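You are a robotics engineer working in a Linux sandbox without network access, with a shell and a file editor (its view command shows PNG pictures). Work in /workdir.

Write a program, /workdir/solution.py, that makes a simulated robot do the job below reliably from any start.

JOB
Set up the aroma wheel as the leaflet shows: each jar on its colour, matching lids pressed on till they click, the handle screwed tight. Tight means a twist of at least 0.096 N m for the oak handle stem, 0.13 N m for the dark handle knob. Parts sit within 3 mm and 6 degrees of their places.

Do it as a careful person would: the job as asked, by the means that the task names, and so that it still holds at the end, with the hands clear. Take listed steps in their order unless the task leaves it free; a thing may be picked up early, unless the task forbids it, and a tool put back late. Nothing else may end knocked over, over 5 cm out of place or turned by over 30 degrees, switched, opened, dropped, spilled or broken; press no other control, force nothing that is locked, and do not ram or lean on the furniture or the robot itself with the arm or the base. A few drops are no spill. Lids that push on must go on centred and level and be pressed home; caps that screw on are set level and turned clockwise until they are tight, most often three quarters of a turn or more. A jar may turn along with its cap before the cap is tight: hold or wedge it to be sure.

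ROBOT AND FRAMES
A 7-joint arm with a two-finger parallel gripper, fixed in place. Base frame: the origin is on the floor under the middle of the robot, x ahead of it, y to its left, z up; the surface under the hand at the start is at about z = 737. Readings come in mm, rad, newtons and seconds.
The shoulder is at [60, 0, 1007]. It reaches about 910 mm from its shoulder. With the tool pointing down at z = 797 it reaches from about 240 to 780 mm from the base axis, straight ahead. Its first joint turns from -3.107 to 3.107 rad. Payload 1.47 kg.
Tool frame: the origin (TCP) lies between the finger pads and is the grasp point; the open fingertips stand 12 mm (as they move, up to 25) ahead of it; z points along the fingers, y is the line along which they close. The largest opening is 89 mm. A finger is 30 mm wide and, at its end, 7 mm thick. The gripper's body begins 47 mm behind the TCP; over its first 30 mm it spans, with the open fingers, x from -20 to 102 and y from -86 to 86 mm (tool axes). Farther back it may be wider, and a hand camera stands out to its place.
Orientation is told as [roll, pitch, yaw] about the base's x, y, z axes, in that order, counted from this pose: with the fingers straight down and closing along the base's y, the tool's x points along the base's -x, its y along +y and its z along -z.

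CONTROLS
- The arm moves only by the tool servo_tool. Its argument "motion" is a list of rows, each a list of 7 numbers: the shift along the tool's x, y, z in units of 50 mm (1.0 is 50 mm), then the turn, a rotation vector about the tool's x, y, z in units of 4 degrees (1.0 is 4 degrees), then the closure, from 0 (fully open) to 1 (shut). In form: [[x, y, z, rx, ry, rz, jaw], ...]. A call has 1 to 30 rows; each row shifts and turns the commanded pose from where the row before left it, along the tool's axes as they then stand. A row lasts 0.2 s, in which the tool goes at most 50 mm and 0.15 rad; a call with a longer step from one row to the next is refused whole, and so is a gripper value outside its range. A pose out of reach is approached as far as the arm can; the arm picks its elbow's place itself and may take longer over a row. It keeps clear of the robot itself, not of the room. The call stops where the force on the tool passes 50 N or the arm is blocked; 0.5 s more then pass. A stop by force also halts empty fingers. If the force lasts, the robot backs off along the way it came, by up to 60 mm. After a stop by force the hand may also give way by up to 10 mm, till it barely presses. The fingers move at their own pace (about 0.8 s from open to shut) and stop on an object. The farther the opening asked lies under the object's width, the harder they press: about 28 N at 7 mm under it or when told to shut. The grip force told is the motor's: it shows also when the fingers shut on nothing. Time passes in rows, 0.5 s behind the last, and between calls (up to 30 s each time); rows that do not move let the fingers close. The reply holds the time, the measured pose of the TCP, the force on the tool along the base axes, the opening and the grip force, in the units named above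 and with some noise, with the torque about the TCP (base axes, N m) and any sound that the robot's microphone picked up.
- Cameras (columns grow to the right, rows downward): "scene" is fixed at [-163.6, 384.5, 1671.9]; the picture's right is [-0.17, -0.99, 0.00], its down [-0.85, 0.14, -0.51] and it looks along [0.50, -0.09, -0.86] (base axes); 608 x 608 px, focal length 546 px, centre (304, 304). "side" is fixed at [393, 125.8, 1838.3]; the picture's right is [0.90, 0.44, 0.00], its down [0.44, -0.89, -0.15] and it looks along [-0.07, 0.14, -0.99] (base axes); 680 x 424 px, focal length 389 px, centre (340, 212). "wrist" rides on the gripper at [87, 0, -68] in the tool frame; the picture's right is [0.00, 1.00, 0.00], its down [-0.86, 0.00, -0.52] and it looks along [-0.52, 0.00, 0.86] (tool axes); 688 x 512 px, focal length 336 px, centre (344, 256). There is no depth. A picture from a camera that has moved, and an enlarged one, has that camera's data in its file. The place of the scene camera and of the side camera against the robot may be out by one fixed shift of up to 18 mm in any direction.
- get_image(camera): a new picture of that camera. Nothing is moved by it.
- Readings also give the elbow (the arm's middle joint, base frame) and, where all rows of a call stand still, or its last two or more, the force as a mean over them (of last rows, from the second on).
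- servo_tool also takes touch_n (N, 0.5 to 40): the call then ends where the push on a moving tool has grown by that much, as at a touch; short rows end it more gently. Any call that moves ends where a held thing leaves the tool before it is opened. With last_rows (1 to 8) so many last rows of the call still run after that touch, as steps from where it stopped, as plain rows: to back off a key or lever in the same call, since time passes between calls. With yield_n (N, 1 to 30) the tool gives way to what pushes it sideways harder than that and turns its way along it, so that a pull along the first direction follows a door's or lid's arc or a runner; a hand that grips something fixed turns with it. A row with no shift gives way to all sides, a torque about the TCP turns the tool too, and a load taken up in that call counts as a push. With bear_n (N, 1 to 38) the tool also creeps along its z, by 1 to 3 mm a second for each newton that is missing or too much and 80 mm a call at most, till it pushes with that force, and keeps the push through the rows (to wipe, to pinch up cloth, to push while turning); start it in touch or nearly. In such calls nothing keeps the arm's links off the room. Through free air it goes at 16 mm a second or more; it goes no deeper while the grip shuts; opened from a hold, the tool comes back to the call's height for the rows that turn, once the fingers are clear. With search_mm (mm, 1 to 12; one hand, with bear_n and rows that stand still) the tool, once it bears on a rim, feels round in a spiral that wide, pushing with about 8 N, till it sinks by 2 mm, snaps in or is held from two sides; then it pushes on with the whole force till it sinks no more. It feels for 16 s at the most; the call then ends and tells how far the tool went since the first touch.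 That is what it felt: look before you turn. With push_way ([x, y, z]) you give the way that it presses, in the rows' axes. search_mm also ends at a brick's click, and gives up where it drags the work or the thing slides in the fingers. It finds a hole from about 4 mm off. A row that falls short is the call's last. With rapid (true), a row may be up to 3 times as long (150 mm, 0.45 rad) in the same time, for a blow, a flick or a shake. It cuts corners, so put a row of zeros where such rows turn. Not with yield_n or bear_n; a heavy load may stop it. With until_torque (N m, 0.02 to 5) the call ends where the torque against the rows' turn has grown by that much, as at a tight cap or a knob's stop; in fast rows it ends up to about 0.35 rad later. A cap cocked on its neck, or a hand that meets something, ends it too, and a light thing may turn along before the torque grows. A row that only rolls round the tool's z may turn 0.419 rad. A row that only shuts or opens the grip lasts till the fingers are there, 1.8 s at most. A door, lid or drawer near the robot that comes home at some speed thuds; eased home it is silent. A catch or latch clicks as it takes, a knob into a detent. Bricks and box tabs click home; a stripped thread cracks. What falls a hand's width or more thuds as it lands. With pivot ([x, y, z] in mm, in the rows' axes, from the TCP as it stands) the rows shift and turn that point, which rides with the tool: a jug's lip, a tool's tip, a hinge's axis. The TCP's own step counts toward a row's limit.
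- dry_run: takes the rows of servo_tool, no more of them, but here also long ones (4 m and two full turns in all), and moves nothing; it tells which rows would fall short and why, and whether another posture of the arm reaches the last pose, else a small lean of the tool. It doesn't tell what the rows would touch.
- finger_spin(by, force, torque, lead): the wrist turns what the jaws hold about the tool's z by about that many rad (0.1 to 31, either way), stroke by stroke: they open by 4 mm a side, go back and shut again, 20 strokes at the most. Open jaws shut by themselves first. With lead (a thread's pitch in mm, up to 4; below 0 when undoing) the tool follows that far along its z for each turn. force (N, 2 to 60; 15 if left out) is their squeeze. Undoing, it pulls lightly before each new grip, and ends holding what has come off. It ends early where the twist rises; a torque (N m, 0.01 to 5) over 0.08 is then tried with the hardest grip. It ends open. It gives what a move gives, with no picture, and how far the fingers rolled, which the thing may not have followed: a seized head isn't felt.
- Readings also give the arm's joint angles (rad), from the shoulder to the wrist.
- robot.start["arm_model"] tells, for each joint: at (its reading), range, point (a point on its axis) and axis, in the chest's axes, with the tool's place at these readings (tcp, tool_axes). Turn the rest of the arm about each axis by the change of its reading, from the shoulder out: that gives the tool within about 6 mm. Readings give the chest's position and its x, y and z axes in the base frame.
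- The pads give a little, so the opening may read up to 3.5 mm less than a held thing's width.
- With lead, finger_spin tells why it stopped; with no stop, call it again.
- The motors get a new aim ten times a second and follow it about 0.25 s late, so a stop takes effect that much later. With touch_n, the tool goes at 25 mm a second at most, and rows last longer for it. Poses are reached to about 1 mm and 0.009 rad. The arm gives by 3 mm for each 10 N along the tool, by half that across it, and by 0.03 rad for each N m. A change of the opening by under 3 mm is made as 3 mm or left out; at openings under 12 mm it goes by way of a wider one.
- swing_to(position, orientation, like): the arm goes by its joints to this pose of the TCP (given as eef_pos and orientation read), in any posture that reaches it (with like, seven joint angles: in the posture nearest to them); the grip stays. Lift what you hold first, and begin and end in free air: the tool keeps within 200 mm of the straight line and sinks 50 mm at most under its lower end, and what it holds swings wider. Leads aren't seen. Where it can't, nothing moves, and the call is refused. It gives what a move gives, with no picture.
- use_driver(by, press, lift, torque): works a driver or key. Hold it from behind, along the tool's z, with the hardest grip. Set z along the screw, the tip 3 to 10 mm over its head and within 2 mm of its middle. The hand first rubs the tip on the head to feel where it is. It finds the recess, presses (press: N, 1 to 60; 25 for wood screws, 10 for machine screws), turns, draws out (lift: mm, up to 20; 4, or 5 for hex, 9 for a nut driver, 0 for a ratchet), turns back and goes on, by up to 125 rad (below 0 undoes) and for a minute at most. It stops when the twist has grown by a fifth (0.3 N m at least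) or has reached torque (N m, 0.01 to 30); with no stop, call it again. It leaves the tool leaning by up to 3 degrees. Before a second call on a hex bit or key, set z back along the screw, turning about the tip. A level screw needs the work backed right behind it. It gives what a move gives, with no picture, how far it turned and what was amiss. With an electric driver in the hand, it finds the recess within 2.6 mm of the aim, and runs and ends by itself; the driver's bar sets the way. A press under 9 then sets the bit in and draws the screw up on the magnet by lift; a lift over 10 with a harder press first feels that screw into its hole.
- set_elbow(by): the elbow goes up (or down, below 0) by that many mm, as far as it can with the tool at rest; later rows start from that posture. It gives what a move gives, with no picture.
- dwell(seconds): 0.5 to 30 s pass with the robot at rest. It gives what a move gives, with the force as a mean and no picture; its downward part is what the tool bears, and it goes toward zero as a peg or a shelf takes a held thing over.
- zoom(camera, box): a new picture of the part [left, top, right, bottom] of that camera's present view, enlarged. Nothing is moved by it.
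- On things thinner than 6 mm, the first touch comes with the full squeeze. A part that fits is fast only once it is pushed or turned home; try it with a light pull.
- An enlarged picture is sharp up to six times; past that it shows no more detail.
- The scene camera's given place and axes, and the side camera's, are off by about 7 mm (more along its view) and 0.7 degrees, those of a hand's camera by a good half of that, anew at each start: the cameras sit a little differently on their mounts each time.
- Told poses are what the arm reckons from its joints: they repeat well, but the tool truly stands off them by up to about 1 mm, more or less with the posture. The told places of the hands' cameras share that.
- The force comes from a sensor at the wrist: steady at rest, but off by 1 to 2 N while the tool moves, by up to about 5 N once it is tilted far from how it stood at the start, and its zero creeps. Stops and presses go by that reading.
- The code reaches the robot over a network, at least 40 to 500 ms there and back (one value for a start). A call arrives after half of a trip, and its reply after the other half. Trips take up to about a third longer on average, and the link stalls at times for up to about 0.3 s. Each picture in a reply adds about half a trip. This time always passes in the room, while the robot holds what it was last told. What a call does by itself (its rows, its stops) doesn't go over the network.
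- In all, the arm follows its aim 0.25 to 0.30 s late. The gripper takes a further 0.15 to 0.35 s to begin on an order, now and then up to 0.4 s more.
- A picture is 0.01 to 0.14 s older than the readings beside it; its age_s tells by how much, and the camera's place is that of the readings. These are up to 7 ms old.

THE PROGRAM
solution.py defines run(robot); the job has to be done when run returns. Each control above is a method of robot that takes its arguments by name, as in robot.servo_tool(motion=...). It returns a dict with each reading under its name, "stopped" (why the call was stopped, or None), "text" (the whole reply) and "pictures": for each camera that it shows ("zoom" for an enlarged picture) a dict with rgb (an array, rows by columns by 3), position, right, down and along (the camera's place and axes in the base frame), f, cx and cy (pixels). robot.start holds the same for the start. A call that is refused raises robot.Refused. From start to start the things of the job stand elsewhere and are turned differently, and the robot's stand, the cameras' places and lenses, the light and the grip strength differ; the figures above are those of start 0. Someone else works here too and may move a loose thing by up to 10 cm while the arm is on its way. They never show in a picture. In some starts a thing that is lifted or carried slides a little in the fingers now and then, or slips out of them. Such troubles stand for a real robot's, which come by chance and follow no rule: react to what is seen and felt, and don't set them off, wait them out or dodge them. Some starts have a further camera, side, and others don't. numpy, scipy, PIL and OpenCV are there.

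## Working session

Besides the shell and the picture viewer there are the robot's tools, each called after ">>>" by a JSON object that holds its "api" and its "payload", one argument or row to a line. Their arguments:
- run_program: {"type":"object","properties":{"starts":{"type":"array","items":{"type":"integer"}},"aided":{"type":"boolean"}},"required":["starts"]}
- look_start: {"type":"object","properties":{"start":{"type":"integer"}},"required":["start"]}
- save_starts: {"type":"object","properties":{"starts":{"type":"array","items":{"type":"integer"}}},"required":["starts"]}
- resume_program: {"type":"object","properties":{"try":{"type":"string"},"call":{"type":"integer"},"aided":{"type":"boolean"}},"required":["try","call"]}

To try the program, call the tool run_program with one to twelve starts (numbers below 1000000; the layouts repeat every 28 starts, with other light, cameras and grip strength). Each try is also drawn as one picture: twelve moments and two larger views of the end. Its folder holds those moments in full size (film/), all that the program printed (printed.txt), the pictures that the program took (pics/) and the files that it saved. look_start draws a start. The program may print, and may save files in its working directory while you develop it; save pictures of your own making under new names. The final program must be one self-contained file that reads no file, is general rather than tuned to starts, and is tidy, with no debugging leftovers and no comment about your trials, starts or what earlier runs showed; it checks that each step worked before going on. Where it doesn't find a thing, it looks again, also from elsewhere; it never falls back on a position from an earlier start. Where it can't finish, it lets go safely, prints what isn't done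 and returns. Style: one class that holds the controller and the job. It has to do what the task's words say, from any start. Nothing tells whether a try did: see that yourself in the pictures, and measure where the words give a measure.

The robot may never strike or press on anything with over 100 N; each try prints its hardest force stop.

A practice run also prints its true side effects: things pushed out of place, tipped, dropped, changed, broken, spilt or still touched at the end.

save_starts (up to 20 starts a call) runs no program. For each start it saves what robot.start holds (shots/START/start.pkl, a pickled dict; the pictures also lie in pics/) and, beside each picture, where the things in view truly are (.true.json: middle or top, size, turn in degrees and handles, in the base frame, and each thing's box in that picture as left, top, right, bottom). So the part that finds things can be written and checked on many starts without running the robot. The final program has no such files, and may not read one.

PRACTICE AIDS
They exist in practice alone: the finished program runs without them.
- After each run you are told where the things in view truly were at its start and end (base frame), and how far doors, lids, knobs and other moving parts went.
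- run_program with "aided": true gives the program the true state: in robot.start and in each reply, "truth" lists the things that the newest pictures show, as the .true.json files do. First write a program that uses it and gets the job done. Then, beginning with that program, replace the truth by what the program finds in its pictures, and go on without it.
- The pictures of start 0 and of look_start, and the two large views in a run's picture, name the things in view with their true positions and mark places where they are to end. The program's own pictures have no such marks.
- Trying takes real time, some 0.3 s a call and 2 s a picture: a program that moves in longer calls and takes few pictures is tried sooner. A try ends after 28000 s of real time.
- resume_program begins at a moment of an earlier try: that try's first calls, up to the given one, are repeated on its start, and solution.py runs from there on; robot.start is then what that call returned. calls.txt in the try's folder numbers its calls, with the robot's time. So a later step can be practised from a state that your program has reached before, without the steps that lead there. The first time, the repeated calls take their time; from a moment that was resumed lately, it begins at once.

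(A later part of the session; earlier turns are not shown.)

```bash
cd /workdir/dev; cat p2_vision.py
```

```text
    # ------------------------------------------------------------------ pictures

    def mount(self, view, error):
        """Sets the view's place and axes from the told ones and the camera's error on its mount."""
        view.origin = view.told_origin + view.told_axes @ error[:3]
        view.axes = view.told_axes @ turn(error[3:])
        return view

    def make_view(self, picture, on_hand):
        left, _, right = np.linalg.svd(np.column_stack([picture["right"], picture["down"], picture["along"]]))
        rgb = cv2.GaussianBlur(np.asarray(picture["rgb"], dtype=np.float32), (0, 0), 0.7)
        view = SimpleNamespace(rgb=rgb, f=picture["f"], centre=np.array([picture["cx"], picture["cy"]]) - 0.5,
                               told_origin=np.array(picture["position"], dtype=float), told_axes=left @ right,
                               clear=np.ones(rgb.shape[:2], np.uint8), masks=None)
        self.mount(view, self.camera_error if on_hand else np.zeros(6))
        if on_hand:
            for box in hand_boxes(self.opening)[:9]:
                corners = np.stack(np.meshgrid(*(box + [[-1], [1]]).T), axis=-1).reshape(-1, 3)
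                self.fill(view.clear, self.project(view, self.position + corners @ self.axes.T), 0)
        return view

    def shoot(self, camera="wrist"):
        return self.make_view(self.robot.get_image(camera=camera)["pictures"][camera], camera == "wrist")

    def magnify(self, view, points):
        """An enlarged picture of the points from where the hand's view was just taken."""
        pixels = self.project(view, points)
        size = np.array(view.rgb.shape[1::-1])
        box = np.clip([pixels.min(axis=0) - 45, pixels.max(axis=0) + 25], 0, size).astype(int)
        return self.make_view(self.robot.zoom(camera="wrist", box=box.ravel().tolist())["pictures"]["zoom"], True)

    @staticmethod
    def project(view, points):
        local = (points - view.origin) @ view.axes
        return view.centre + view.f * local[..., :2] / np.maximum(local[..., 2:], 1.0)

    @staticmethod
    def cast(view, pixels, height):
        """Where the pixels' rays meet the level plane at that height."""
        flat = (np.asarray(pixels) - view.centre) / view.f
        rays = np.concatenate([flat, np.ones_like(flat[..., :1])], axis=-1) @ view.axes.T
        return view.origin + rays * (height - view.origin[2]) / np.minimum(rays[..., 2:], -1e-3)

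    @staticmethod
    def sample(image, pixels):
        """The image's values at a 2-D array of pixels; zero outside it."""
        return cv2.remap(image, np.clip(pixels, -9, 9999).astype(np.float32), None, cv2.INTER_LINEAR)

    @staticmethod
    def fill(mask, pixels, value):
        hull = cv2.convexHull(np.round(np.clip(pixels.reshape(-1, 2), -3000, 3000) * 8).astype(np.int32))
        cv2.fillConvexPoly(mask, hull, value, shift=3)

    @staticmethod
    def chroma(rgb):
        """Two opponent colours (red-green, yellow-blue) that do not depend on brightness."""
        red, green, blue = np.moveaxis(np.asarray(rgb, dtype=np.float32), -1, 0)
        total = red + green + blue + 12
        return np.stack([(red - green) / total, (red + green - 2 * blue) / total / np.float32(3 ** 0.5)], axis=-1)

    @staticmethod
    def grid(centre, reach, cell):
        """A level square of points round the centre."""
        steps = np.arange(-reach, reach + cell / 2, cell)
        x, y = np.meshgrid(steps, steps)
        return centre + np.stack([x, y, np.zeros_like(x)], axis=-1)

    def view_pose(self, target, heading, lean, distance):
        axes = hand_axes(heading, lean)
        return target - axes @ (CAMERA_PLACE + CAMERA_AXIS * distance), axes

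    # ------------------------------------------------------------------ the wheel

    def spot_wheel(self, views, centre, reach, cell):
        """Matches the wheel's colours against the views seen from above: (score, middle, yaw)."""
        points = self.grid(np.r_[centre[:2], self.table + WHEEL_HEIGHT], reach, cell)
        maps = []
        for view in views:
            pixels = self.project(view, points)
            maps.append(self.sample(self.chroma(view.rgb) * view.clear[..., None], pixels))
        patch = self.grid(np.zeros(3), cell * (PRINT_OUTER // cell), cell)
        printed = (span(patch) > PRINT_INNER) & (span(patch) < PRINT_OUTER)
        colours = self.chroma([PAINT[name] for name in SECTORS])
        colours -= colours.mean(axis=0)
        best = (-1.0, None, None)
        for yaw in np.radians(np.arange(0, 360, 5)):
            sector = ((np.arctan2(patch[..., 1], patch[..., 0]) - yaw) // (np.pi / 4)).astype(int) % 8
            template = (colours[sector] * printed[..., None]).astype(np.float32)
            score = cv2.matchTemplate(sum(maps), template, cv2.TM_CCORR) / (template ** 2).sum()
            row, column = np.add(np.unravel_index(score.argmax(), score.shape), len(patch) // 2)
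            if score.max() > best[0]:
                best = (score.max(), points[row, column], yaw)
        return best

    @staticmethod
    def wheel_print(pose):
        """Points on the borders of the coloured sectors, with directions from the black into the colour."""
        borders = pose[3] + np.radians(np.arange(0, 360, 45))
        inner = level((borders[:, None] + np.radians(np.arange(4.5, 41, 6))).ravel())
        outer = level((borders[:, None] + np.radians(np.arange(2.5, 43, 2.5))).ravel())
        points, normals = [inner * PRINT_INNER, outer * PRINT_OUTER], [inner, -outer]
        for radius in np.arange(40, 113, 6):
            for side in (1, -1):
                normals.append(level(borders + side * np.pi / 2))
                points.append(level(borders) * radius + normals[-1] * (0.4 + 0.008 * radius))
        return np.vstack(points) + pose[:3], np.vstack(normals)

    def image_normals(self, view, points, tangents, outward):
        pixels = self.project(view, points)
        normals = unit((self.project(view, points + tangents * 0.1) - pixels)[:, ::-1] * [1, -1])
        sense = np.sign(((self.project(view, points + outward * 0.1) - pixels) * normals).sum(axis=1))
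        return pixels, normals * sense[:, None]

    @staticmethod
    def peaks(strength, offsets):
        """For each row of strengths: the offset of its peak, its height, and whether it is a true peak."""
        index = strength[:, 1:-1].argmax(axis=1) + 1
        before, peak, after = (strength[np.arange(len(index)), index + shift] for shift in (-1, 0, 1))
        between = 0.5 * (before - after) / np.minimum(before - 2 * peak + after, -1e-6)
        return offsets[index] + between * (offsets[1] - offsets[0]), peak, (peak >= before) & (peak >= after)

    def wheel_edges(self, view, pose, reach):
        """Looks for the printed edges within `reach` pixels of where they should be."""
        points, outward = self.wheel_print(pose)
        pixels, normals = self.image_normals(view, points, np.cross(outward, UP), outward)
        offsets = np.arange(-reach, reach + 0.01, 0.25)
        probes = pixels[:, None] + normals[:, None] * offsets[:, None]
        value = self.sample(view.rgb, probes).max(axis=2)
        shift, height, found = self.peaks(value[:, 4:] - value[:, :-4], offsets[2:-2])
        found &= (height > 3) & self.sample(view.clear, probes).all(axis=1)
        return (pixels + normals * shift[:, None])[found], normals[found], found

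    def wheel_misfit(self, view, pose, edges):
        pixels, normals, found = edges
        return ((self.project(view, self.wheel_print(pose)[0][found]) - pixels) * normals).sum(axis=1)

    def fit_wheel(self, view, pose, reaches, height_known=True):
        """Fits the wheel's (x, y, z, yaw) to one view. Gives the pose and how many edge points agree with it."""
        guess, freedom = pose, np.array([50, 50, 0.01 if height_known else 50, 1])
        for reach in reaches:
            edges = self.wheel_edges(view, pose, reach)
            pose = least_squares(lambda x: np.r_[self.wheel_misfit(view, x, edges), (x - guess) / freedom], pose,
                                 loss="soft_l1", f_scale=reach / 10, x_scale=freedom).x
        return pose, int((np.abs(self.wheel_misfit(view, pose, edges)) < 0.7).sum())

    def find_wheel(self):
        """Finds the wheel roughly in the first pictures, else by looking round with the hand camera."""
        views = [self.make_view(picture, name == "wrist") for name, picture in self.robot.start["pictures"].items()]
        ahead = bearing(self.position - SHOULDER)
        for angle in ahead + np.array([0.0, 0.5, -0.5, 1.0, -1.0]):
            score, middle, _ = self.spot_wheel(views, SHOULDER, 900, 6.0)
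            if score > 0.3:
                view = self.look_at(middle, bearing(middle - SHOULDER) + 1.5, 0.3, 330)
                score, middle, yaw = self.spot_wheel([view], middle, 300, 3.0)
                if score > 0.4:
                    self.hub, self.wheel_yaw = middle - UP * WHEEL_HEIGHT, yaw
                    return
            views = [self.look_over(angle), self.shoot("scene")]
        raise RuntimeError("the wheel was not found")

    def calibrate(self, near_views, wide_views):
        """Fits the hand camera's error, the wheel's pose and the table's height to views from several sides."""
        views, edges = list(near_views), []
        for view in views:
            _, middle, yaw = self.spot_wheel([view], self.hub, 170, 2.0)
            pose, _ = self.fit_wheel(view, np.r_[middle, yaw], (12, 8, 5, 3), height_known=False)
            edges.append(self.wheel_edges(view, pose, 3))
        guess = state = np.r_[pose, np.zeros(6)]
        freedom = np.array([50, 50, 50, 1, 5, 5, 5, 0.02, 0.02, 0.02])

        def misfit(x):
            gaps = [self.wheel_misfit(self.mount(view, x[4:]), x[:4], seen) for view, seen in zip(views, edges)]
            return np.concatenate(gaps + [(x - guess) / freedom])

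        for reach in (2.5, 6, 4, 2.5, 2.5):
            state = least_squares(misfit, state, loss="soft_l1", f_scale=0.3, x_scale=freedom).x
            if reach > 2.5:
                views = near_views + wide_views
            edges = [self.wheel_edges(self.mount(view, state[4:]), state[:4], reach) for view in views]
        self.camera_error, self.wheel_yaw = state[4:], state[3]
        self.hub = state[:3] - UP * WHEEL_HEIGHT
        self.table = self.hub[2]
        shares = [(np.abs(self.wheel_misfit(view, state[:4], seen)) < 0.7).mean()
                  for view, seen in zip(views, edges) if seen[2].sum() > 100]
        self.say("shares", np.array(shares))  # DEBUG
        return len(shares) > len(near_views) and min(shares) > 0.4

    def look_at(self, target, heading, lean, distance):
        self.straighten_arm()
        self.travel(*self.view_pose(target, heading, lean, distance))
        return self.shoot()

    def look_over(self, angle, radius=500.0):
        """A wide view of the table at that bearing and distance from the robot."""
        return self.look_at(np.r_[SHOULDER[:2], self.table] + level(angle) * radius, angle, 0.5, 440)
```

```bash
cd /workdir/dev; cat p3_parts.py
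```

```text
    # ------------------------------------------------------------------ seeing the parts

    def learn_wood(self, views):
        """Takes the wood's colour from the table round the wheel."""
        ring = self.hub + level(np.arange(0, 6.28, 0.05))[None] * np.arange(135, 175, 8)[:, None, None]
        colours = [self.sample(view.rgb, pixels)[self.sample(view.clear, pixels) > 0]
                   for view, pixels in ((view, self.project(view, ring)) for view in views)]
        self.wood = np.median(self.chroma(np.vstack(colours)), axis=0)

    def learn_wheel(self, views):
        """Maps, by the mm in the wheel's own frame, where the bare wheel shows each of the parts' colours."""
        cells = self.grid(UP * WHEEL_HEIGHT, WHEEL_MAP_REACH, 1.0)
        points = self.hub + cells @ turn(UP * self.wheel_yaw).T
        for colour in {part.colour for part in self.parts}:
            shown = np.max([self.sample(self.masks(view)[colour], self.project(view, points)) for view in views], axis=0)
            self.wheel_colours[colour] = cv2.dilate(shown * (span(cells) < WHEEL_MAP_REACH), np.ones((3, 3)))

    def masks(self, view):
        """For each colour name, the pixels that have it once the picture is balanced on the wood round them."""
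        if view.masks is None:
            small = cv2.resize(view.rgb, None, fx=0.25, fy=0.25, interpolation=cv2.INTER_AREA)
            on_wood = (np.linalg.norm(self.chroma(small) - self.wood, axis=2) < 0.03).astype(np.float32)
            usual = np.median(small[on_wood > 0], axis=0) if on_wood.any() else WOOD
            on_wood *= small.sum(axis=2) > 0.55 * usual.sum()
            local = cv2.GaussianBlur(small * on_wood[..., None], (0, 0), 12) + 0.01 * usual
            local /= cv2.GaussianBlur(on_wood, (0, 0), 12)[..., None] + 0.01
            balanced = cv2.GaussianBlur(view.rgb, (0, 0), 0.7) / cv2.resize(local, view.rgb.shape[1::-1]) * WOOD
            chroma, light = self.chroma(balanced), balanced.sum(axis=2) / WOOD.sum()
            tint, off_wood = chroma - NEUTRAL, chroma - self.chroma(WOOD)
            hue, saturation = np.degrees(np.arctan2(tint[..., 1], tint[..., 0])), np.linalg.norm(tint, axis=2)
            masks = {name: (hue > low) & (hue <= high) & (saturation > least) & (saturation < most)
                     for name, (low, high, least, most) in HUES.items()}
            masks["oak"] &= (off_wood @ [1.0, -0.1] > 0.013) & (light > 0.3)
            masks["white"] = (saturation < 0.05) & (light > 0.6)
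            masks["dark"] = (light < 0.5) & ((saturation < 0.06) | ((saturation < 0.22) & (hue > -20) & (hue < 75)))
            masks["wood"] = (np.linalg.norm(off_wood, axis=2) < 0.035) & (light > 0.5)
            view.masks = {name: mask.astype(np.uint8) * view.clear for name, mask in masks.items()}
        return view.masks

    @staticmethod
    def body_points(kind, foot, axis, piece=0, share=1.0):
        """Points on rings round a piece's axis, at that share of its radius and length."""
        radii, heights = np.array(SHAPES[kind][piece], dtype=float).T
        steps = (heights[0] + heights[-1]) / 2 + np.linspace(-0.5, 0.5, 5) * (heights[-1] - heights[0]) * share
        ring = across(axis, np.arange(12) * np.pi / 6) * radii.max() * share
        return (foot + steps[:, None, None] * axis + ring).reshape(-1, 3)

    @staticmethod
    def outline(kind, foot, axis, eye):
        """The part's outline as seen from the eye: points on it, and outward directions square to the sight."""
        spokes = across(axis, np.arange(40) * np.pi / 20)
        side = unit(np.cross(axis, eye - foot))
        front = np.cross(side, axis)
        outline = []
        for piece in SHAPES[kind]:
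            profile = np.array([(0, piece[0][1]), *piece, (0, piece[-1][1])], dtype=float)
            faces = unit(np.diff(profile, axis=0)[:, ::-1] * [1, -1])
            rows = []
            for (radius, height), below, above in zip(piece, faces, faces[1:]):
                points = foot + axis * height + spokes * radius
                facing = [((spokes * face[0] + axis * face[1]) * (eye - points)).sum(axis=1) for face in (below, above)]
                outward = spokes * (below[0] + above[0]) + axis * (below[1] + above[1])
                rows.extend(np.stack([points, np.cross(spokes, axis), outward], axis=1)[facing[0] * facing[1] < 0])
            radius = profile[:, 0].max()
            wall = profile[profile[:, 0] == radius, 1]
            slant = radius / max((eye - foot) @ front, 1e-6)
            if slant < 1:
                for spoke in front * slant + side * np.sqrt(1 - slant ** 2) * [[1], [-1]]:
                    rows.extend([foot + axis * height + spoke * radius, axis, spoke]
                                for height in np.arange(wall.min() + 1, wall.max(), 2.5))
            rows = np.array(rows)
            rays = rows[:, :1] + unit(rows[:, :1] - eye) * np.arange(-90, 90, 2.0)[:, None] - foot
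            for other in (np.array(other).T for other in SHAPES[kind] if other is not piece):
                reach = np.interp(rays @ axis, other[1], other[0], left=0, right=0)
                rows = rows[~(np.linalg.norm(np.cross(rays, axis), axis=2) < reach).any(axis=1)]
            outline.append(rows)
        points, tangents, outward = np.vstack(outline).transpose(1, 0, 2)
        normals = unit(np.cross(tangents, points - eye))
        return points, normals * np.sign((normals * outward).sum(axis=1))[:, None]

    def shares(self, view, points, *names):
        """For each row of points: the share in sight and, of these, the shares with each named colour."""
        pixels = self.project(view, points)
        seen = self.sample(view.clear, pixels).mean(axis=1)
        return [seen] + [self.sample(self.masks(view)[name], pixels).mean(axis=1) / np.maximum(seen, 0.01)
                         for name in names]

    def likeness(self, part, views, feet, axis):
        """How well, from 0 to 1, the views show this part with its foot at each of the places."""
        foot = feet.mean(axis=0)
        shifts = (feet - foot)[:, None]
        top = foot + axis * height_of(part.kind)
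        total, weights = np.zeros(len(feet)), np.full(len(feet), 1e-12)
        for view in views:
            edge, outward = self.outline(part.kind, foot, axis, view.origin)
            body = np.vstack([self.body_points(part.kind, foot, axis, share=0.6), edge - outward * 2])
            pad_shows = part.kind == "jar" and axis @ unit(view.origin - top) > 0.4
            if pad_shows:
                rays = view.origin - body
                on_top = body + rays * ((top - body) @ axis / (rays @ axis))[:, None]
                body = body[np.linalg.norm(on_top - top, axis=1) > 10.5]
            seen, inside, bare = self.shares(view, body + shifts, part.colour, "wood")
            _, outside, wood = self.shares(view, edge + outward * 3.5 + shifts, part.colour, "wood")
            inside = np.minimum(1.4 * inside, np.maximum(inside, 1 - bare))
            if pad_shows:
                inside *= 0.4 + 0.6 * self.shares(view, top + across(axis, np.arange(6.0)) * 4 + shifts, "white")[1]
            if part.kind == "stem":
                stud = self.body_points("stem", foot, axis, piece=1, share=0.6)
                inside *= 0.7 + 0.3 * self.shares(view, stud + shifts, "brass")[1]
            weight = (seen > 0.8) / np.linalg.norm(view.origin - foot) ** 3
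            total += weight * (inside - outside) * np.minimum(1, wood / 0.35)
            weights += weight
        return total / weights

    def search(self, part, views, centre, reach, axes):
        """Each likely (score, foot, axis) for the part on the table within `reach` of the centre."""
        half = height_of(part.kind) / 2
        cells = self.grid(np.r_[centre[:2], self.table + breadth(part.kind, axes[0], UP) / 2], reach, 2.5)
        hits, seen = np.zeros((2, *cells.shape[:2]), np.float32)
        for view in views:
            pixels = self.project(view, cells)
            hits += self.sample(self.masks(view)[part.colour], pixels)
            seen += self.sample(view.clear, pixels)
        hits *= (span(cells - self.hub) > WHEEL_RADIUS + 8) & (self.leaflet_distance(cells) > 5)
        for other in self.parts:
            if other is not part and other.foot is not None:
                hits *= span(cells - middle_of(other.kind, other.foot, other.axis)) > 20
        likely = cv2.blur(hits / np.maximum(seen, 1), (13, 13)) > 0.15
        count, labels, boxes, _ = cv2.connectedComponentsWithStats(likely.astype(np.uint8))
        candidates = []
        for label in range(1, count):
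            if 4 < boxes[label, cv2.CC_STAT_AREA] < 2500:
                poses = []
                for axis in axes:
                    feet = cells[labels == label] - axis * half
                    scores = self.likeness(part, views, feet, axis)
                    poses.append((scores.max(), feet[scores.argmax()], axis))
                poses.sort(key=lambda pose: -pose[0])
                candidates += poses[:1] + [pose for pose in poses if pose[2] @ poses[0][2] < 0][:1]
        return [candidate for candidate in candidates if candidate[0] > 0.45]

    def find(self, part, views, centre, reach, least=1.05):
        """Searches the views for a part that stands or lies on the table and notes its pose. Tells whether it was seen."""
        best = (0.0, None, None, None)
        part.score, part.agree = 0, 0  # DEBUG
        for axes, needed in (([UP], 0.45), (level(np.radians(np.arange(0, 360, 10))), 0.53), ([-UP], 0.6)):
            for score, foot, axis in self.search(part, views, centre, reach, axes):
                nearest = sorted(views, key=lambda view: -self.in_sight(view, part.kind, foot, axis) ** 4
                                 / np.linalg.norm(view.origin - foot))
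                for view in nearest[:3]:
                    *pose, agreement = self.fit_resting(view, part.kind, foot, axis)
                    if score + agreement > part.score + part.agree: part.score, part.agree = score, agreement  # DEBUG
                    if agreement > needed and score + agreement > max(best[0], least):
                        best = (score + agreement, *pose, view)
            if best[0] > 1.4:
                break
        merit, foot, axis, view = best
        if merit:
            part.foot, part.axis = self.orient_lid(view, foot, axis, part.axis) if part.kind == "lid" else (foot, axis)
        return bool(merit)

    def stray_view(self, view, colour):
        """A view of the wheel in which the colour counts in full only where neither the wheel nor a known part has it."""
        masks, hidden = self.masks(view), self.clear_of_parts(view) < view.clear
        face = self.cast(view, np.dstack(np.indices(view.clear.shape)[::-1]), self.table + WHEEL_HEIGHT)
        cells = ((face - self.hub) @ turn(UP * self.wheel_yaw))[..., :2] + WHEEL_MAP_REACH
        unsure = hidden | (self.sample(self.wheel_colours[colour], cells) * masks[colour] > 0)
        stray = np.where(unsure, 0.3, masks[colour]).astype(np.float32)
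        bare = ((stray == 0) > masks["white"]) * view.clear
        return SimpleNamespace(**{**vars(view), "masks": {**masks, colour: stray, "wood": bare}})

    def find_on_wheel(self, part, views):
        """Searches the views for a part that has fallen on the wheel, in any pose. Tells whether it was seen."""
        kind, views = part.kind, [self.stray_view(view, part.colour) for view in views]
        layers = [self.grid(self.hub + UP * height, WHEEL_RADIUS + 40, 3.0) for height in np.arange(9, 100, 3.0)]
        votes = [np.mean([self.sample(view.masks[part.colour], self.project(view, layer)) for view in views], axis=0)
                 for layer in layers]
        cells = np.reshape(layers, (-1, 3))[np.argsort(-uniform_filter(votes, 7), axis=None)[:600]]
        candidates = []
        for rise in np.radians(np.arange(-90, 91, 15)):
            for angle in np.linspace(0, 2 * np.pi, int(24 * np.cos(rise)) + 1, endpoint=False):
                axis = level(angle) * np.cos(rise) + UP * np.sin(rise)
                feet = cells - axis * height_of(kind) / 2
                scores = self.likeness(part, views, feet, axis)
                for index in np.argsort(-scores)[:20]:
                    body = self.body_points(kind, feet[index], axis)
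                    if min(self.room(body).min(), body[:, 2].min() - self.table) > -4:
                        candidates.append((scores[index], feet[index], axis))
                        break
        best = (0.0,)
        for score, foot, axis in sorted(candidates, key=lambda candidate: -candidate[0])[:40]:
            merit = score
            for view in views:
                foot, axis, agreement = self.fit_part(view, kind, foot, axis, view.axes.T[:2], view.axes.T[2], reach=2.5)
                merit += 2 * agreement / len(views)
            if score > 0.35 and merit > best[0]:
                best = (merit, foot, axis)
                part.score, part.agree = score, (merit - score) / 2  # DEBUG
        if best[0] > 1.3:
            _, part.foot, part.axis = best
        return part.foot is not None

    def fit_resting(self, view, kind, foot, axis):
        return self.fit_part(view, kind, foot, axis, np.eye(3)[:2], () if stands(axis) else UP)

    def orient_lid(self, view, foot, axis, earlier):
        """A lid's foot and axis, told by whether the end that shows is hollow; as earlier where none shows."""
        middle, half = middle_of("lid", foot, axis), height_of("lid") / 2
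        facing = axis @ unit(view.origin - middle)
        if abs(facing) > 0.3:
            axis = axis * np.sign(facing)
            rings = middle + axis * half + across(axis, np.arange(24) * np.pi / 12) * [[[14.3]], [[10.3]]]
            rim, inside = np.log(self.sample(view.rgb, self.project(view, rings)).sum(axis=2) + 10)
            self.hollow = np.median(np.abs(rim - inside))  # DEBUG
            axis = -axis if np.median(np.abs(rim - inside)) > 0.1 else axis
        elif axis @ earlier < 0:
            axis = -axis
        return middle - axis * half, axis

    def in_sight(self, view, kind, foot, axis):
        """The share of a part so placed that is in the picture and not behind the hand."""
        return self.shares(view, self.body_points(kind, foot, axis, share=1.2)[None])[0][0]

    def find_leaflet(self, views):
        """Finds the leaflet's lower edge as the straight border of paper beyond the wheel."""
        cells = self.grid(self.hub, 600, 3.0)
        paper, seen = np.zeros((2, *cells.shape[:2]), np.float32)
        for view in views:
            pixels = self.project(view, cells)
            paper += self.sample(self.masks(view)["white"], pixels)
            paper -= self.sample(self.masks(view)["wood"], pixels)
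            seen += self.sample(view.clear, pixels)
        paper /= np.maximum(seen, 1)
        sideways, away = np.meshgrid(np.arange(-540, 541, 3.0), np.arange(120, 480, 3.0))
        best = -np.inf
        for angle in bearing(self.hub - SHOULDER) + np.arange(-1.2, 1.2, 0.01):
            points = self.hub + away[..., None] * level(angle) + sideways[..., None] * level(angle + np.pi / 2)
            strip = self.sample(paper, (points - cells[0, 0])[..., :2] / 3)
            border = np.minimum(strip[4:] + strip[3:-1], -strip[:-4] - strip[1:-3])
            score = cv2.blur(border, (int(LEAFLET_WIDTH / 3) + 1, 1))
            if score.max() > best:
                best = score.max()
                self.leaflet = (points[2:-2][np.unravel_index(score.argmax(), score.shape)], level(angle))
        return best

    def leaflet_distance(self, points):
        """How far the points are from the leaflet and the room under and behind it."""
        middle, back = self.leaflet
        offset = points - middle
        ahead = offset[..., 2] * np.cos(LEAFLET_SLOPE) - offset @ back * np.sin(LEAFLET_SLOPE)
        beside = np.abs(offset @ np.cross(UP, back)) - LEAFLET_WIDTH / 2
        return np.maximum.reduce([ahead, beside, offset[..., 2] - LEAFLET_LENGTH * np.sin(LEAFLET_SLOPE)])

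    def edge_points(self, kind, foot, axis, eye):
        """The outline and the rings on the part's top, where that shows."""
        points, normals = ([array] for array in self.outline(kind, foot, axis, eye))
        top, spokes = foot + axis * height_of(kind), across(axis, np.arange(24) * np.pi / 12)
        for radius in TOP_RINGS[kind] if axis @ unit(eye - top) > 0.2 else ():
            points.append(top + spokes * radius)
            normals.append(unit(np.cross(np.cross(spokes, axis), points[-1] - eye)))
        return np.vstack(points), np.vstack(normals)

    def fit_part(self, view, kind, foot, axis, shifts, turns=(), pivot=None, reach=4.0):
        """Lays the part's edges on the picture's, free along `shifts` and about `turns`: foot, axis, agreement."""
        shifts, turns = np.reshape(shifts, (-1, 3)), np.reshape(turns, (-1, 3))
        pivot = foot + axis * height_of(kind) / 2 if pivot is None else pivot
        pitch, half = 0.1, 120
        blur = int(max(4, np.linalg.norm(view.origin - foot) / view.f / pitch))
        for limit in (reach, 1.0):
            points, normals = self.edge_points(kind, foot, axis, view.origin)
            offsets = np.arange(-half - blur, half + blur + 1) * pitch
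            probes = self.project(view, points[:, None] + normals[:, None] * offsets[:, None])
            rgb, clear = self.sample(view.rgb, probes), self.sample(view.clear, probes)
            look = np.dstack([self.chroma(rgb) * 4, np.log(rgb.sum(axis=2) + 30) * 0.7])
            slope = np.linalg.norm(look[:, 2 * blur:] - look[:, :-2 * blur], axis=2)
            slope *= clear[:, 2 * blur:] * clear[:, :-2 * blur]
            sharp = slope ** 2 / (maximum_filter1d(slope, 5 * blur, axis=1) ** 2 + 0.05 ** 2)
            effect = np.hstack([normals @ shifts.T, np.cross(points - pivot, normals) @ turns.T / 30])
            ticks = np.linspace(-limit, limit, 17)
            changes = np.stack(np.meshgrid(*[ticks] * effect.shape[1]), axis=-1).reshape(-1, effect.shape[1])
            index = np.clip(np.round(changes @ effect.T / pitch).astype(int), -half, half) + half
            scores = sharp[np.arange(len(points)), index].mean(axis=1)
            change = changes[scores.argmax()]
            shift, spin = change[:len(shifts)] @ shifts, turn(change[len(shifts):] @ turns / 30)
            foot, axis, pivot = pivot + shift + spin @ (foot - pivot), spin @ axis, pivot + shift
        return foot, axis, scores.max()
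```

```bash
cd /workdir/dev; cat p4_plan.py p5_job.py
```

```text
    # ------------------------------------------------------------------ keeping track

    def loose_parts(self):
        return [part for part in self.parts if not part.fitted and (self.held is None or part is not self.held.part)]

    def sweep(self, offset=0.0):
        """Wide views all along the table: a far row, then a near one."""
        self.ask_opening(NARROW_OPENING)
        ahead = bearing(self.hub - SHOULDER) + offset
        way = -1 if bearing(self.position - SHOULDER) > ahead else 1
        return ([self.look_over(ahead + way * side, 610) for side in (-0.8, -0.4, 0.0, 0.4, 0.8)]
                + [self.look_over(ahead + way * side, 440) for side in (0.6, 0.0, -0.6)])

    def take_stock(self, views):
        """Finds all loose parts afresh: first those that show plainly, so that they are not taken for others."""
        for part in self.loose_parts():
            part.foot = None
        for least in (1.4, 1.05):
            for part in self.loose_parts()[::-1]:
                if part.foot is None:
                    self.find(part, views, self.hub, 640, least)

    def survey(self):
        """Finds the wheel, calibrates the hand camera on it, and finds the leaflet and the parts."""
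        self.ask_opening(FULL_OPENING)
        self.find_wheel()
        top, outward = self.hub + UP * WHEEL_HEIGHT, bearing(self.hub - SHOULDER)
        near_views = [self.look_at(top, outward + side, lean, 235)
                      for side, lean in ((1.6, 0.0), (0.8, 0.4), (0.0, 0.0), (-1.6, 0.0))]
        wide_views = self.sweep()
        if not self.calibrate(near_views, wide_views):
            self.camera_error, self.table = np.zeros(6), NOMINAL_TABLE
            raise RuntimeError("the pictures of the wheel do not agree")
        self.learn_wood(near_views)
        self.learn_wheel(near_views)
        self.find_leaflet(wide_views)
        self.take_stock(wide_views)
        places = [part.foot for part in self.parts if part.foot is not None]
        places += list(self.hub + level(np.arange(12) * np.pi / 6) * WHEEL_RADIUS)
        self.work_area = cv2.convexHull(np.array([place[:2] for place in places], dtype=np.float32))

    def look_for(self, part):
        """Looks for a part that is not where it was thought to be: round the hand, on the wheel, all over the table."""
        centre = self.position
        self.ask_opening(NARROW_OPENING)
        radius = np.clip(span(centre - SHOULDER), 400, 640)
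        views = [self.look_over(bearing(centre - SHOULDER) + side, radius) for side in (-0.2, 0.2)]
        self.update_parts(views)
        if self.find(part, views, centre, 300):
            return True
        for offset in (0.2, -0.2):
            self.look_for_wheel()
            outward = bearing(self.hub - SHOULDER) + offset
            if self.find_on_wheel(part, [self.look_at(self.hub, outward + side, 0.25, 300) for side in (1.7, 0.0, -1.7)]):
                return True
            self.take_stock(self.sweep(offset))
            if part.foot is not None:
                return True
        return False

    def update_parts(self, views):
        """Notes the new places of those parts on the table that the views no longer show in place."""
        for part in self.loose_parts():
            if (part.foot is not None and not self.is_on_wheel(part)
                    and any(self.in_sight(view, part.kind, part.foot, part.axis) == 1 for view in views)
                    and self.likeness(part, views, part.foot[None], part.axis)[0] < 0.3):
                self.find(part, views, part.foot, 160)

    def seat(self, colour):
        """The middle of that colour's ring, on the wheel's face."""
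        angle = self.wheel_yaw + (SECTORS.index(colour) + 0.5) * np.pi / 4
        return self.hub + level(angle) * SEAT_CIRCLE + UP * WHEEL_HEIGHT

    def home(self, part):
        """Where the part's foot belongs."""
        if part.kind in HANDLE_LEVELS:
            return self.hub + UP * HANDLE_LEVELS[part.kind]
        return self.seat(part.colour) + UP * (LID_LEVEL if part.kind == "lid" else 0)

    def clear_of_parts(self, view):
        """The pixels that show neither the hand nor a part whose place is known."""
        clear = view.clear.copy()
        for part in self.parts:
            if part.foot is not None:
                for piece in range(len(SHAPES[part.kind])):
                    self.fill(clear, self.project(view, self.body_points(part.kind, part.foot, part.axis, piece, 1.2)), 0)
        if self.held:
            self.fill(clear, self.project(view, self.body_points(self.held.part.kind, *self.held_pose(), share=1.3)), 0)
        return clear

    def track_wheel(self, view, pose=None):
        """Refits the wheel to what the view shows of its print. Tells whether it was about where expected."""
        pose = np.r_[self.hub + UP * WHEEL_HEIGHT, self.wheel_yaw] if pose is None else pose
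        view = SimpleNamespace(**{**vars(view), "clear": self.clear_of_parts(view)})
        expected = self.sample(view.clear, self.project(view, self.wheel_print(pose)[0][None])).sum()
        pose, agreeing = self.fit_wheel(view, pose, (8, 5, 3, 2))
        self.wheel_quality = (agreeing, int(expected))  # DEBUG
        if agreeing < max(50, 0.5 * expected):
            return False
        self.hub, self.wheel_yaw = np.r_[pose[:2], self.table], pose[3]
        for part in self.parts:
            if part.fitted:
                part.foot = self.home(part)
        return True

    def look_for_wheel(self):
        for side in (0.0, 0.25, -0.25):
            view = self.look_at(self.hub, bearing(self.hub - SHOULDER) + side, 0.4, 380)
            _, middle, yaw = self.spot_wheel([view], self.hub, 280, 2.0)
            if self.track_wheel(view, np.r_[middle, yaw]):
                return
        raise RuntimeError("the wheel was lost from sight")

    def held_pose(self):
        """The held part's foot and axis in the base frame."""
        return self.position + self.axes @ self.held.foot, self.axes @ self.held.axis

    def track_held(self, view):
        """Measures how the held part has slid and swung in the fingers; a big change has to show plainly."""
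        if not self.is_holding():
            raise RuntimeError(f"the {self.held.part.name} is not in the fingers")
        kind, (foot, axis) = self.held.part.kind, self.held_pose()
        close, hinge = self.view_of_held(view), self.axes[:, 1]
        slides = np.arange(0, min(31, height_of(kind)), 6)

        def merit(fit):
            return fit[2] - abs(fit[0][2] - foot[2]) / 200 - min(0.12, np.linalg.norm(fit[1] - axis) * 5)

        best = max((self.fit_part(close, kind, foot - UP * slide, axis, [UP, hinge * 0.4]) for slide in slides), key=merit)
        if best[2] < 0.5:
            centred = foot + hinge * (hinge @ (best[0] - foot))
            pads = centred + axis * (axis @ (self.position + self.axes[:, 2] * 15 - foot))
            swung = [self.fit_part(close, kind, pads + spin @ (centred - pads) - UP * slide, spin @ axis, UP, hinge, pads)
                     for spin in turn(hinge * np.arange(-0.4, 0.5, 0.2)[:, None]) for slide in slides]
            best = max([best] + swung, key=merit)
        self.say("held", kind, self.axes.T @ (best[0] - foot), "%.1f %.2f" % (np.degrees(turn_between(axis, best[1]) @ hinge), best[2]))  # DEBUG
        if best[2] > 0.42:
            self.held.foot, self.held.axis = self.axes.T @ (best[0] - self.position), self.axes.T @ best[1]

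    def view_of_held(self, view):
        close = self.magnify(view, self.outline(self.held.part.kind, *self.held_pose(), view.origin)[0])
        close.clear[:] = 1
        return close

    # ------------------------------------------------------------------ planning

    def moving_points(self, opening):
        """Points on the hand and on what it holds, also once that has slid, in the tool frame."""
        points = [hand_points(round(opening))]
        if self.held:
            kind, foot, axis = self.held.part.kind, self.held.foot, self.held.axis
            points += [self.body_points(kind, foot - axis * slide, axis) for slide in (0, min(12, height_of(kind) / 4))]
        return np.vstack(points)

    def room(self, points, ignore=None):
        """How far each point is from the wheel, the leaflet and the parts."""
        bodies = [(self.seat(colour), UP, SEAT_RADIUS, SEAT_HEIGHT) for colour in SECTORS]
        bodies += [(part.foot, part.axis, radius_of(part.kind), height_of(part.kind))
                   for part in self.parts if part.foot is not None and part is not ignore]
        low, high = points.min(axis=0) - 130, points.max(axis=0) + 130
        gaps = [cylinder_distance(points, *body) for body in bodies if (low < body[0]).all() and (body[0] < high).all()]
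        gaps += [cylinder_distance(points, self.hub, UP, WHEEL_RADIUS, WHEEL_HEIGHT), self.leaflet_distance(points)]
        return np.min(gaps, axis=0)

    def clearance(self, position, axes, opening, part):
        """The least room round the hand and forearm at work on a part; below zero where the pose cannot be taken."""
        arm, local = posture(position, axes), hand_points(round(opening))
        links = [arm.flange, arm.wrist] + [arm.wrist - arm.forearm * length for length in (70, 140)]
        points = np.vstack([position + local @ axes.T, links])
        if not (arm.easy and posture(position + UP * 70, axes).easy) or points[:, 2].min() < self.table - 3:
            return -100.0
        margins = np.r_[np.where(local[:, 2] < -30, 3.0, 0.0), np.full(len(links), 70.0)]
        over_table = (points[:, 2] - self.table - margins)[margins > 0]
        return min((self.room(points, part) - margins).min(), over_table.min())

    @staticmethod
    def standing_grasp(part, heading, lean):
        """The tool pose that takes a standing part by its wall; leaning fingers take a low one at their corners."""
        axes, base = hand_axes(heading, lean), part.foot + part.axis * height_of(part.kind) * (part.axis[2] < 0)
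        aside = -10 * np.tan(lean) if part.kind in ("jar", "stem") else min(11.0, 35 * lean)
        height = max(GRIP_LEVELS[part.kind], min(2.0, GRIP_LEVELS[part.kind]) + (15 - aside) * np.sin(lean))
        return base + UP * height - axes @ [-aside, 0, tip_ahead(2 * radius_of(part.kind))], axes

    def standing_grasps(self, part):
        """Each (merit, pose, opening) for a standing part, leaning only to reach it or to turn it over."""
        outward, width = bearing(part.foot - SHOULDER), 2 * radius_of(part.kind)
        options, most_room = [], 0.0
        for lean in (0.0, 0.2, 0.35, 0.5, 0.65, 0.8, 0.95):
            for roll in np.arange(-2.7, 2.71, 0.15):
                pose = self.standing_grasp(part, outward + roll, lean)
                for gap in (18, 9):
                    room = min(self.clearance(*pose, width + gap, part), gap / 2 + 1)
                    most_room = max(most_room, room)
                    if room > 0.5:
                        options.append((room - abs(roll) * 0.8 - lean * 4, pose, width + gap))
            if most_room > 3.5 and part.axis[2] > 0:
                break
        return options

    @staticmethod
    def lying_grasp(part, axes):
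        """The tool position that takes a lying part, by its wall or its ends, with the tips clear of what it lies on."""
        width, middle = breadth(part.kind, part.axis, axes[:, 1]), middle_of(part.kind, part.foot, part.axis)
        by_ends = abs(part.axis @ axes[:, 1]) > 0.7
        centre = middle if by_ends else part.foot + part.axis * LYING_GRIP_LEVELS[part.kind]
        centre = centre + axes[:, 0] * 11 * axes[2, 0]
        tips = centre + np.array([(x, y, 0) for x in (-16, 16) for y in (-width / 2 - 13, width / 2 + 13)]) @ axes.T
        floor = middle[2] - breadth(part.kind, part.axis, UP) / 2
        depth = min(12.0, (tips[:, 2].min() - floor - 1.8) / -axes[2, 2])
        if part.axis @ axes[:, 2] < -0.5:
            centre = centre - part.axis * min(0.0, ((tips + axes[:, 2] * depth - part.foot) @ part.axis).min())
        return centre + axes[:, 2] * (depth - tip_ahead(width)) if depth > 2 else None

    def lying_grasps(self, part):
        """Each (merit, pose, opening) for a lying part, best pitched toward its top and not swayed round its axis."""
        ways = [(0.0, sway) for sway in np.radians([0, 10, -10, 18, -18])]
        if height_of(part.kind) < FULL_OPENING - 20:
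            ways.append((np.pi / 2, 0.0))
        options = []
        for (skew, sway), pitch, roll in product(ways, np.radians(np.arange(-55, 66, 10)), (0.0, np.pi)):
            axes = turn(part.axis * sway) @ hand_axes(bearing(-part.axis) + skew, pitch) @ turn(UP * roll)
            position, opening = self.lying_grasp(part, axes), breadth(part.kind, part.axis, axes[:, 1]) + 14
            room = -np.inf if position is None else self.clearance(position, axes, opening, part)
            if room > 1:
                awkward = abs(pitch) + 1 if skew else abs(pitch - 0.75) + 2 * abs(sway)
                options.append((min(room, 10) - 10 * awkward, (position, axes), opening))
        return options

    def free_spots(self, near):
        """Places on the table, among where the parts were laid out, with the most room first."""
        cells = self.grid(self.hub, 460, 20.0).reshape(-1, 3)
        radii = span(cells - SHOULDER)
        inside = np.array([cv2.pointPolygonTest(self.work_area, tuple(cell[:2]), True) > 20 for cell in cells])
        cells = cells[inside & (radii > 330) & (radii < 660)]
        room = self.room(cells + UP * 10)
        order = np.argsort(span(cells - near) / 15 - np.minimum(room, 85))
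        spots = []
        for cell in cells[order[room[order] > 35]]:
            if all(span(cell - spot) > 45 for spot in spots):
                spots.append(cell)
        return spots[:10]

    @staticmethod
    def pose_for(hold, foot, axis, heading):
        """The tool pose, turned least from pointing down with that heading, that puts a held part so."""
        axes = hand_axes(heading)
        axes = turn(turn_between(axes @ hold.axis, axis)) @ axes
        return foot - axes @ hold.foot, axes

    @staticmethod
    def hold_of(part, position, axes):
        return SimpleNamespace(part=part, foot=axes.T @ (part.foot - position), axis=axes.T @ part.axis)

    def plan_set_down(self, hold, spots, attitude):
        """The tool pose that puts a part, so held, on one of the spots: upright (1), lying (0) or upside down (-1)."""
        kind, best = hold.part.kind, (-np.inf, None)
        for rank, spot in enumerate(spots):
            outward = bearing(spot - SHOULDER)
            for heading in outward + np.arange(-3.0, 3.1, 0.3):
                axis = UP * attitude if attitude else level(bearing(hand_axes(heading) @ hold.axis))
                if abs(axis @ level(outward)) > 0.4:
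                    continue
                foot = spot + (UP * breadth(kind, axis, UP) - axis * height_of(kind)) / 2
                position, axes = self.pose_for(hold, foot, axis, heading)
                room = min(self.clearance(position, axes, breadth(kind, axis, axes[:, 1]) + 20, hold.part),
                           self.room(foot + axis * height_of(kind) * [[0], [1]], hold.part).min() - radius_of(kind))
                merit = min(room, 20) - rank - abs(posture(position, axes).roll)
                if room > 4 and merit > best[0]:
                    best = (merit, (position, axes))
            if best[0] > 16 - rank:
                break
        return best[1]

    def plan_grasp(self, part):
        """The best pose and opening to take a part, if possible such that it can be put down more upright."""
        options = self.standing_grasps(part) if stands(part.axis) else self.lying_grasps(part)
        if not options:
            raise RuntimeError(f"there is no room to take the {part.name}")
        options.sort(key=lambda option: -option[0])
        attitude = round(part.axis[2])
        if attitude < 1:
            spots, tried = self.free_spots(part.foot), set()
            for _, pose, opening in options:
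                hold = self.hold_of(part, *pose)
                way = tuple(hold.axis.round(2))
                if way not in tried and self.plan_set_down(hold, spots, attitude + 1):
                    return pose, opening
                tried.add(way)
        return options[0][1:]

    def is_holding(self):
        return self.held is not None and self.reply["finger_force"] > 5

    def is_on_wheel(self, part):
        return span(self.body_points(part.kind, part.foot, part.axis) - self.hub).min() < WHEEL_RADIUS - 2

    # ------------------------------------------------------------------ taking and putting

    def reach_for(self, part):
        """Puts the open fingers round a loose part after a fresh look at it. Tells whether that worked."""
        (position, axes), opening = self.plan_grasp(part)
        hold, foot, axis = self.hold_of(part, position, axes), part.foot, part.axis
        tips = position[2] + (hand_points(round(opening)) @ axes[2]).min()
        above = max(self.table + CRUISE_HEIGHT, foot[2] + height_of(part.kind) * axis[2] + CRUISE_ROOM) - tips
        self.straighten_arm()
        self.ask_opening(opening)
        self.travel(position + UP * above, axes)
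        view = self.shoot()
        if not self.is_on_wheel(part) and not self.find(part, [view], foot, 130):
            part.foot = None
            return False
        self.update_parts([view])
        if span(part.foot - foot) > 10 or part.axis @ axis < 0.98:
            return False
        axes = turn(turn_between(axis, part.axis)) @ axes
        position = part.foot - axes @ hold.foot
        if self.clearance(position, axes, opening, part) < -1:
            return False
        self.move(position + UP * (above - 8), axes)
        if part.kind == "collar" and self.feel(position - UP * 10, axes, 4, step=3):
            if self.position[2] < position[2] + 2.5:
                self.rise(GRIP_LEVELS["collar"])
                return True
        elif not self.feel(position, axes, 6, step=5) or self.position[2] < position[2] + 2.5:
            return True
        part.foot = None
        self.move(position + UP * above, axes)
        return False

    def pick(self, part):
        """Takes a loose part and measures how it sits in the fingers."""
        for _ in range(6):
            if part.foot is None and not self.look_for(part):
                raise LookupError(f"the {part.name} is nowhere to be seen")
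            if self.reach_for(part):
                break
        else:
            raise RuntimeError(f"the fingers did not get round the {part.name}")
        closing = self.aim[1][:, 1]
        width = height_of(part.kind) if abs(closing @ part.axis) > 0.7 else 2 * radius_of(part.kind)
        self.grip(width - 10)
        if abs(self.opening + 1 - width) > 3.5:
            self.grip(max(width, self.opening) + 14)
            part.foot = None
            raise RuntimeError(f"the fingers missed the {part.name}")
        part.foot = part.foot + closing * (closing @ (self.position - middle_of(part.kind, part.foot, part.axis)))
        self.held = self.hold_of(part, self.position, self.axes)
        foot, axis, agreement = self.fit_resting(self.view_of_held(self.shoot()), part.kind, part.foot, part.axis)
        self.say("gripped", part.name, self.axes.T @ (foot - part.foot), "%.2f" % agreement)  # DEBUG
        if agreement > 0.5:
            part.foot, part.axis = foot, axis
        self.held, part.foot = self.hold_of(part, self.position, self.axes), None

    def release(self, gap):
        """Opens by that much and notes where the part is left."""
        part = self.held.part
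        part.foot, part.axis = self.held_pose()
        self.held = None
        self.grip(self.opening + gap)

    def set_down(self):
        """Puts the held part on a free spot within easy reach, as upright as the hold allows."""
        part, spots = self.held.part, self.free_spots(self.position)
        pose = next(filter(None, (self.plan_set_down(self.held, spots, attitude) for attitude in (1, 0, -1))), None)
        if pose is None:
            raise RuntimeError(f"there is no room to set the {part.name} down")
        position, axes = pose
        foot, axis = position + axes @ self.held.foot, axes @ self.held.axis
        self.travel(position + UP * 50, axes)
        view = self.shoot()
        self.update_parts([view])
        if self.room(self.body_points(part.kind, foot, axis)).min() < 5:
            raise RuntimeError("the spot is no longer free")
        self.track_held(view)
        righted = turn(turn_between(axes @ self.held.axis, axis)) @ axes
        if self.clearance(foot - righted @ self.held.foot, righted, self.opening + 20, part) > 0:
            axes = righted
        position = foot - axes @ self.held.foot
        self.move(position + UP * 20, axes)
        if not self.feel(position - UP * 35, axes, 4):
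            raise RuntimeError(f"the {part.name} did not meet the table")
        self.say("set down", round(self.position[2] - position[2], 1), axis)  # DEBUG
        self.release(20)
        part.foot, part.axis = foot, axis
        self.rise(25)

    def hangs_true(self):
        """Whether the held part hangs straight enough under the hand to be fitted."""
        tilt, offset = (0.07, 3.0) if self.held.part.kind in TIGHT else (0.14, 8.0)
        return self.held.axis[2] < -np.cos(tilt) and span(self.held.foot) < offset

    def take_upright(self, part):
        """Ends holding the part from straight above, by way of the table if it lay or was too far for that."""
        for _ in range(7):
            self.pick(part)
            if self.hangs_true():
                return
            self.set_down()
        raise RuntimeError(f"the {part.name} would not stand")

    # ------------------------------------------------------------------ fitting

    def fitting_heading(self, part):
        """Which way the camera points while the part is put in place: away from the handle where it can."""
        home = self.home(part)
        outward = bearing(home - SHOULDER)
        if part.kind in HANDLE_LEVELS:
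            return outward
        return outward + np.clip(wrap(bearing(home - self.hub) - outward), 0.1 - ROLL_LIMIT, ROLL_LIMIT - 0.1)

    def fitting_pose(self, part, height):
        """The tool pose that has the held part that high over its place."""
        return self.pose_for(self.held, self.home(part) + UP * height, UP, self.fitting_heading(part))

    def pressing_pose(self, part, height):
        """The tool pose that has the nearly shut fingertips that high over the top of the part in its place."""
        top = self.home(part) + UP * height_of(part.kind)
        return top + UP * (tip_ahead(NARROW_OPENING) + height), hand_axes(self.fitting_heading(part))

    def hover(self, pose_over, part, height):
        """Goes over the part's place and measures the wheel from there. Gives the view."""
        for _ in range(3):
            self.travel(*pose_over(part, height))
            view = self.shoot()
            if self.track_wheel(view):
                return view
            self.look_for_wheel()
        raise RuntimeError("the wheel was lost from sight")

    def insert(self, part):
        """Lowers the held part into its place, feeling round for the way in where it lands on a rim."""
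        entry, rest = ENTRY_DEPTHS[part.kind], FASTENING_DEPTHS[part.kind]
        self.track_held(self.hover(self.fitting_pose, part, entry + min(35, height_of(part.kind) + 10)))
        if not self.hangs_true():
            raise RuntimeError(f"the {part.name} has swung in the fingers")
        for height in (11, 4):
            self.move(*self.fitting_pose(part, entry + height), share=0.7)
        unloaded = self.force[2]
        self.feel(*self.fitting_pose(part, rest - 16), 8)
        self.say("rest", part.name, self.held_pose()[0] - self.home(part) - UP * rest, self.axes.T @ (self.held_pose()[0] - self.home(part)))  # DEBUG
        if self.held_pose()[0][2] - self.home(part)[2] > rest + 2.2:
            self.follow([self.aim] * 3, bear_n=10, search_mm=4)
            self.correct_aim(1.0)
            self.follow([(self.position + UP * max(0.0, self.force[2] - unloaded) / ARM_STIFFNESS, self.axes)])
            self.correct_aim(1.0)
            self.say("searched", self.held_pose()[0] - self.home(part) - UP * rest)  # DEBUG
        if not self.is_holding() or not -8 < self.held_pose()[0][2] - self.home(part)[2] - rest < 3:
            raise RuntimeError(f"the {part.name} did not go into its place")

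    def spin(self, angle, **options):
        """Turns what is between the fingers along its thread, clockwise above zero. Tells whether it got tight."""
        lead = THREAD_PITCH if angle > 0 else -THREAD_PITCH
        stopped = self.read(self.robot.finger_spin(by=angle, force=20, lead=lead, **options))
        self.correct_aim(1.0)
        self.ask_opening(self.opening - 10 if self.is_holding() else self.opening)
        return "torque asked for" in (stopped or "")

    def screw(self, part):
        """Turns the held part till the twist is well over what counts as tight; undoes it where it binds early."""
        expected = FASTENING_DEPTHS[part.kind] / THREAD_PITCH * 2 * np.pi
        turned, tight = 0.0, False
        while not tight and turned < expected + 10:
            tight = self.spin(13.0, torque=TIGHT[part.kind] * TIGHT_MARGIN)
            turned += max(1.0, self.reply["fingers rolled"])
        self.say("screwed", part.kind, tight, round(turned, 1))  # DEBUG
        if tight and turned > expected / 2:
            self.held = None
            return
        for _ in range(6):
            self.spin(-13.0)
            if self.is_holding():
                break
        raise RuntimeError(f"the {part.name} did not screw on")

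    def press(self, part):
        """Presses on the placed part with the fingertips till it is home, which for a lid is till it clicks."""
        self.move(*self.pressing_pose(part, 20))
        self.ask_opening(NARROW_OPENING if part.kind == "collar" else 0)
        self.hover(self.pressing_pose, part, 30)
        self.move(*self.pressing_pose(part, 16))
        (seated, axes), unloaded = self.pressing_pose(part, 0), self.force
        if not self.feel(seated - UP * 9, axes, 5) or self.position[2] < seated[2] - 4:
            part.foot = None
            raise RuntimeError(f"the {part.name} is not at its place")
        touch, hardest = self.position, HARDEST_PRESS if part.kind == "lid" else 10.0
        self.say("touch", part.kind, touch - seated)  # DEBUG
        for _ in range(14):
            load = self.force - unloaded
            if self.clicked if part.kind == "lid" else self.position[2] < seated[2] + 3:
                self.say("pressed", self.clicked, self.position - seated, load)  # DEBUG
                return
            sideways = (load / 3 + touch - self.position)[:2]
            step = np.r_[sideways, -min(5.0, (hardest + 5 - load[2]) / 3.3)]
            if load[2] > hardest:
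                break
            self.follow(self.line(self.aim, (self.aim[0] + step, axes), 2.5))
        part.foot = self.home(part) + UP * (touch[2] - seated[2])
        raise RuntimeError(f"the {part.name} did not go home")

    # ------------------------------------------------------------------ the job

    def fit(self, part):
        self.take_upright(part)
        self.clicked = False
        self.insert(part)
        if part.kind in TIGHT:
            self.screw(part)
        else:
            self.release(9)
            self.press(part)
        part.fitted, part.foot, part.axis = True, self.home(part), UP
        self.rise(max(0.0, self.pressing_pose(part, 20)[0][2] - self.position[2]))

    def recover(self):
        """Gets the hand empty and clear after a step went wrong."""
        if not self.is_holding():
            self.held = None
        self.rise(40)
        if self.held:
            self.set_down()

    def stand_clear(self):
        """Lets go of anything still held, once it rests on something, and takes the hand away."""
        if self.is_holding():
            self.feel(np.r_[self.position[:2], self.table], self.aim[1], 4)
            self.release(20)
        self.travel(*self.rest_pose())
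        self.grip(FULL_OPENING)

    def persist(self, step, *arguments):
        """Tries a step till it works, a few times at the most. Tells whether it did."""
        for attempt in range(8):
            try:
                if attempt or self.held:
                    self.recover()
                step(*arguments)
                return True
            except LookupError as trouble:
                print(f"Giving up: {trouble}")
                break
            except (RuntimeError, ValueError, self.robot.Refused) as trouble:
                print(f"Trying again: {trouble}")
        return False

    def run(self):
        if self.persist(self.survey):
            for part in self.parts:
                if not self.persist(self.fit, part):
                    break
        self.persist(self.stand_clear)
        missing = [part.name for part in self.parts if not part.fitted]
        print(f"Not fitted: {', '.join(missing)}" if missing else "The aroma wheel is set up.")
```

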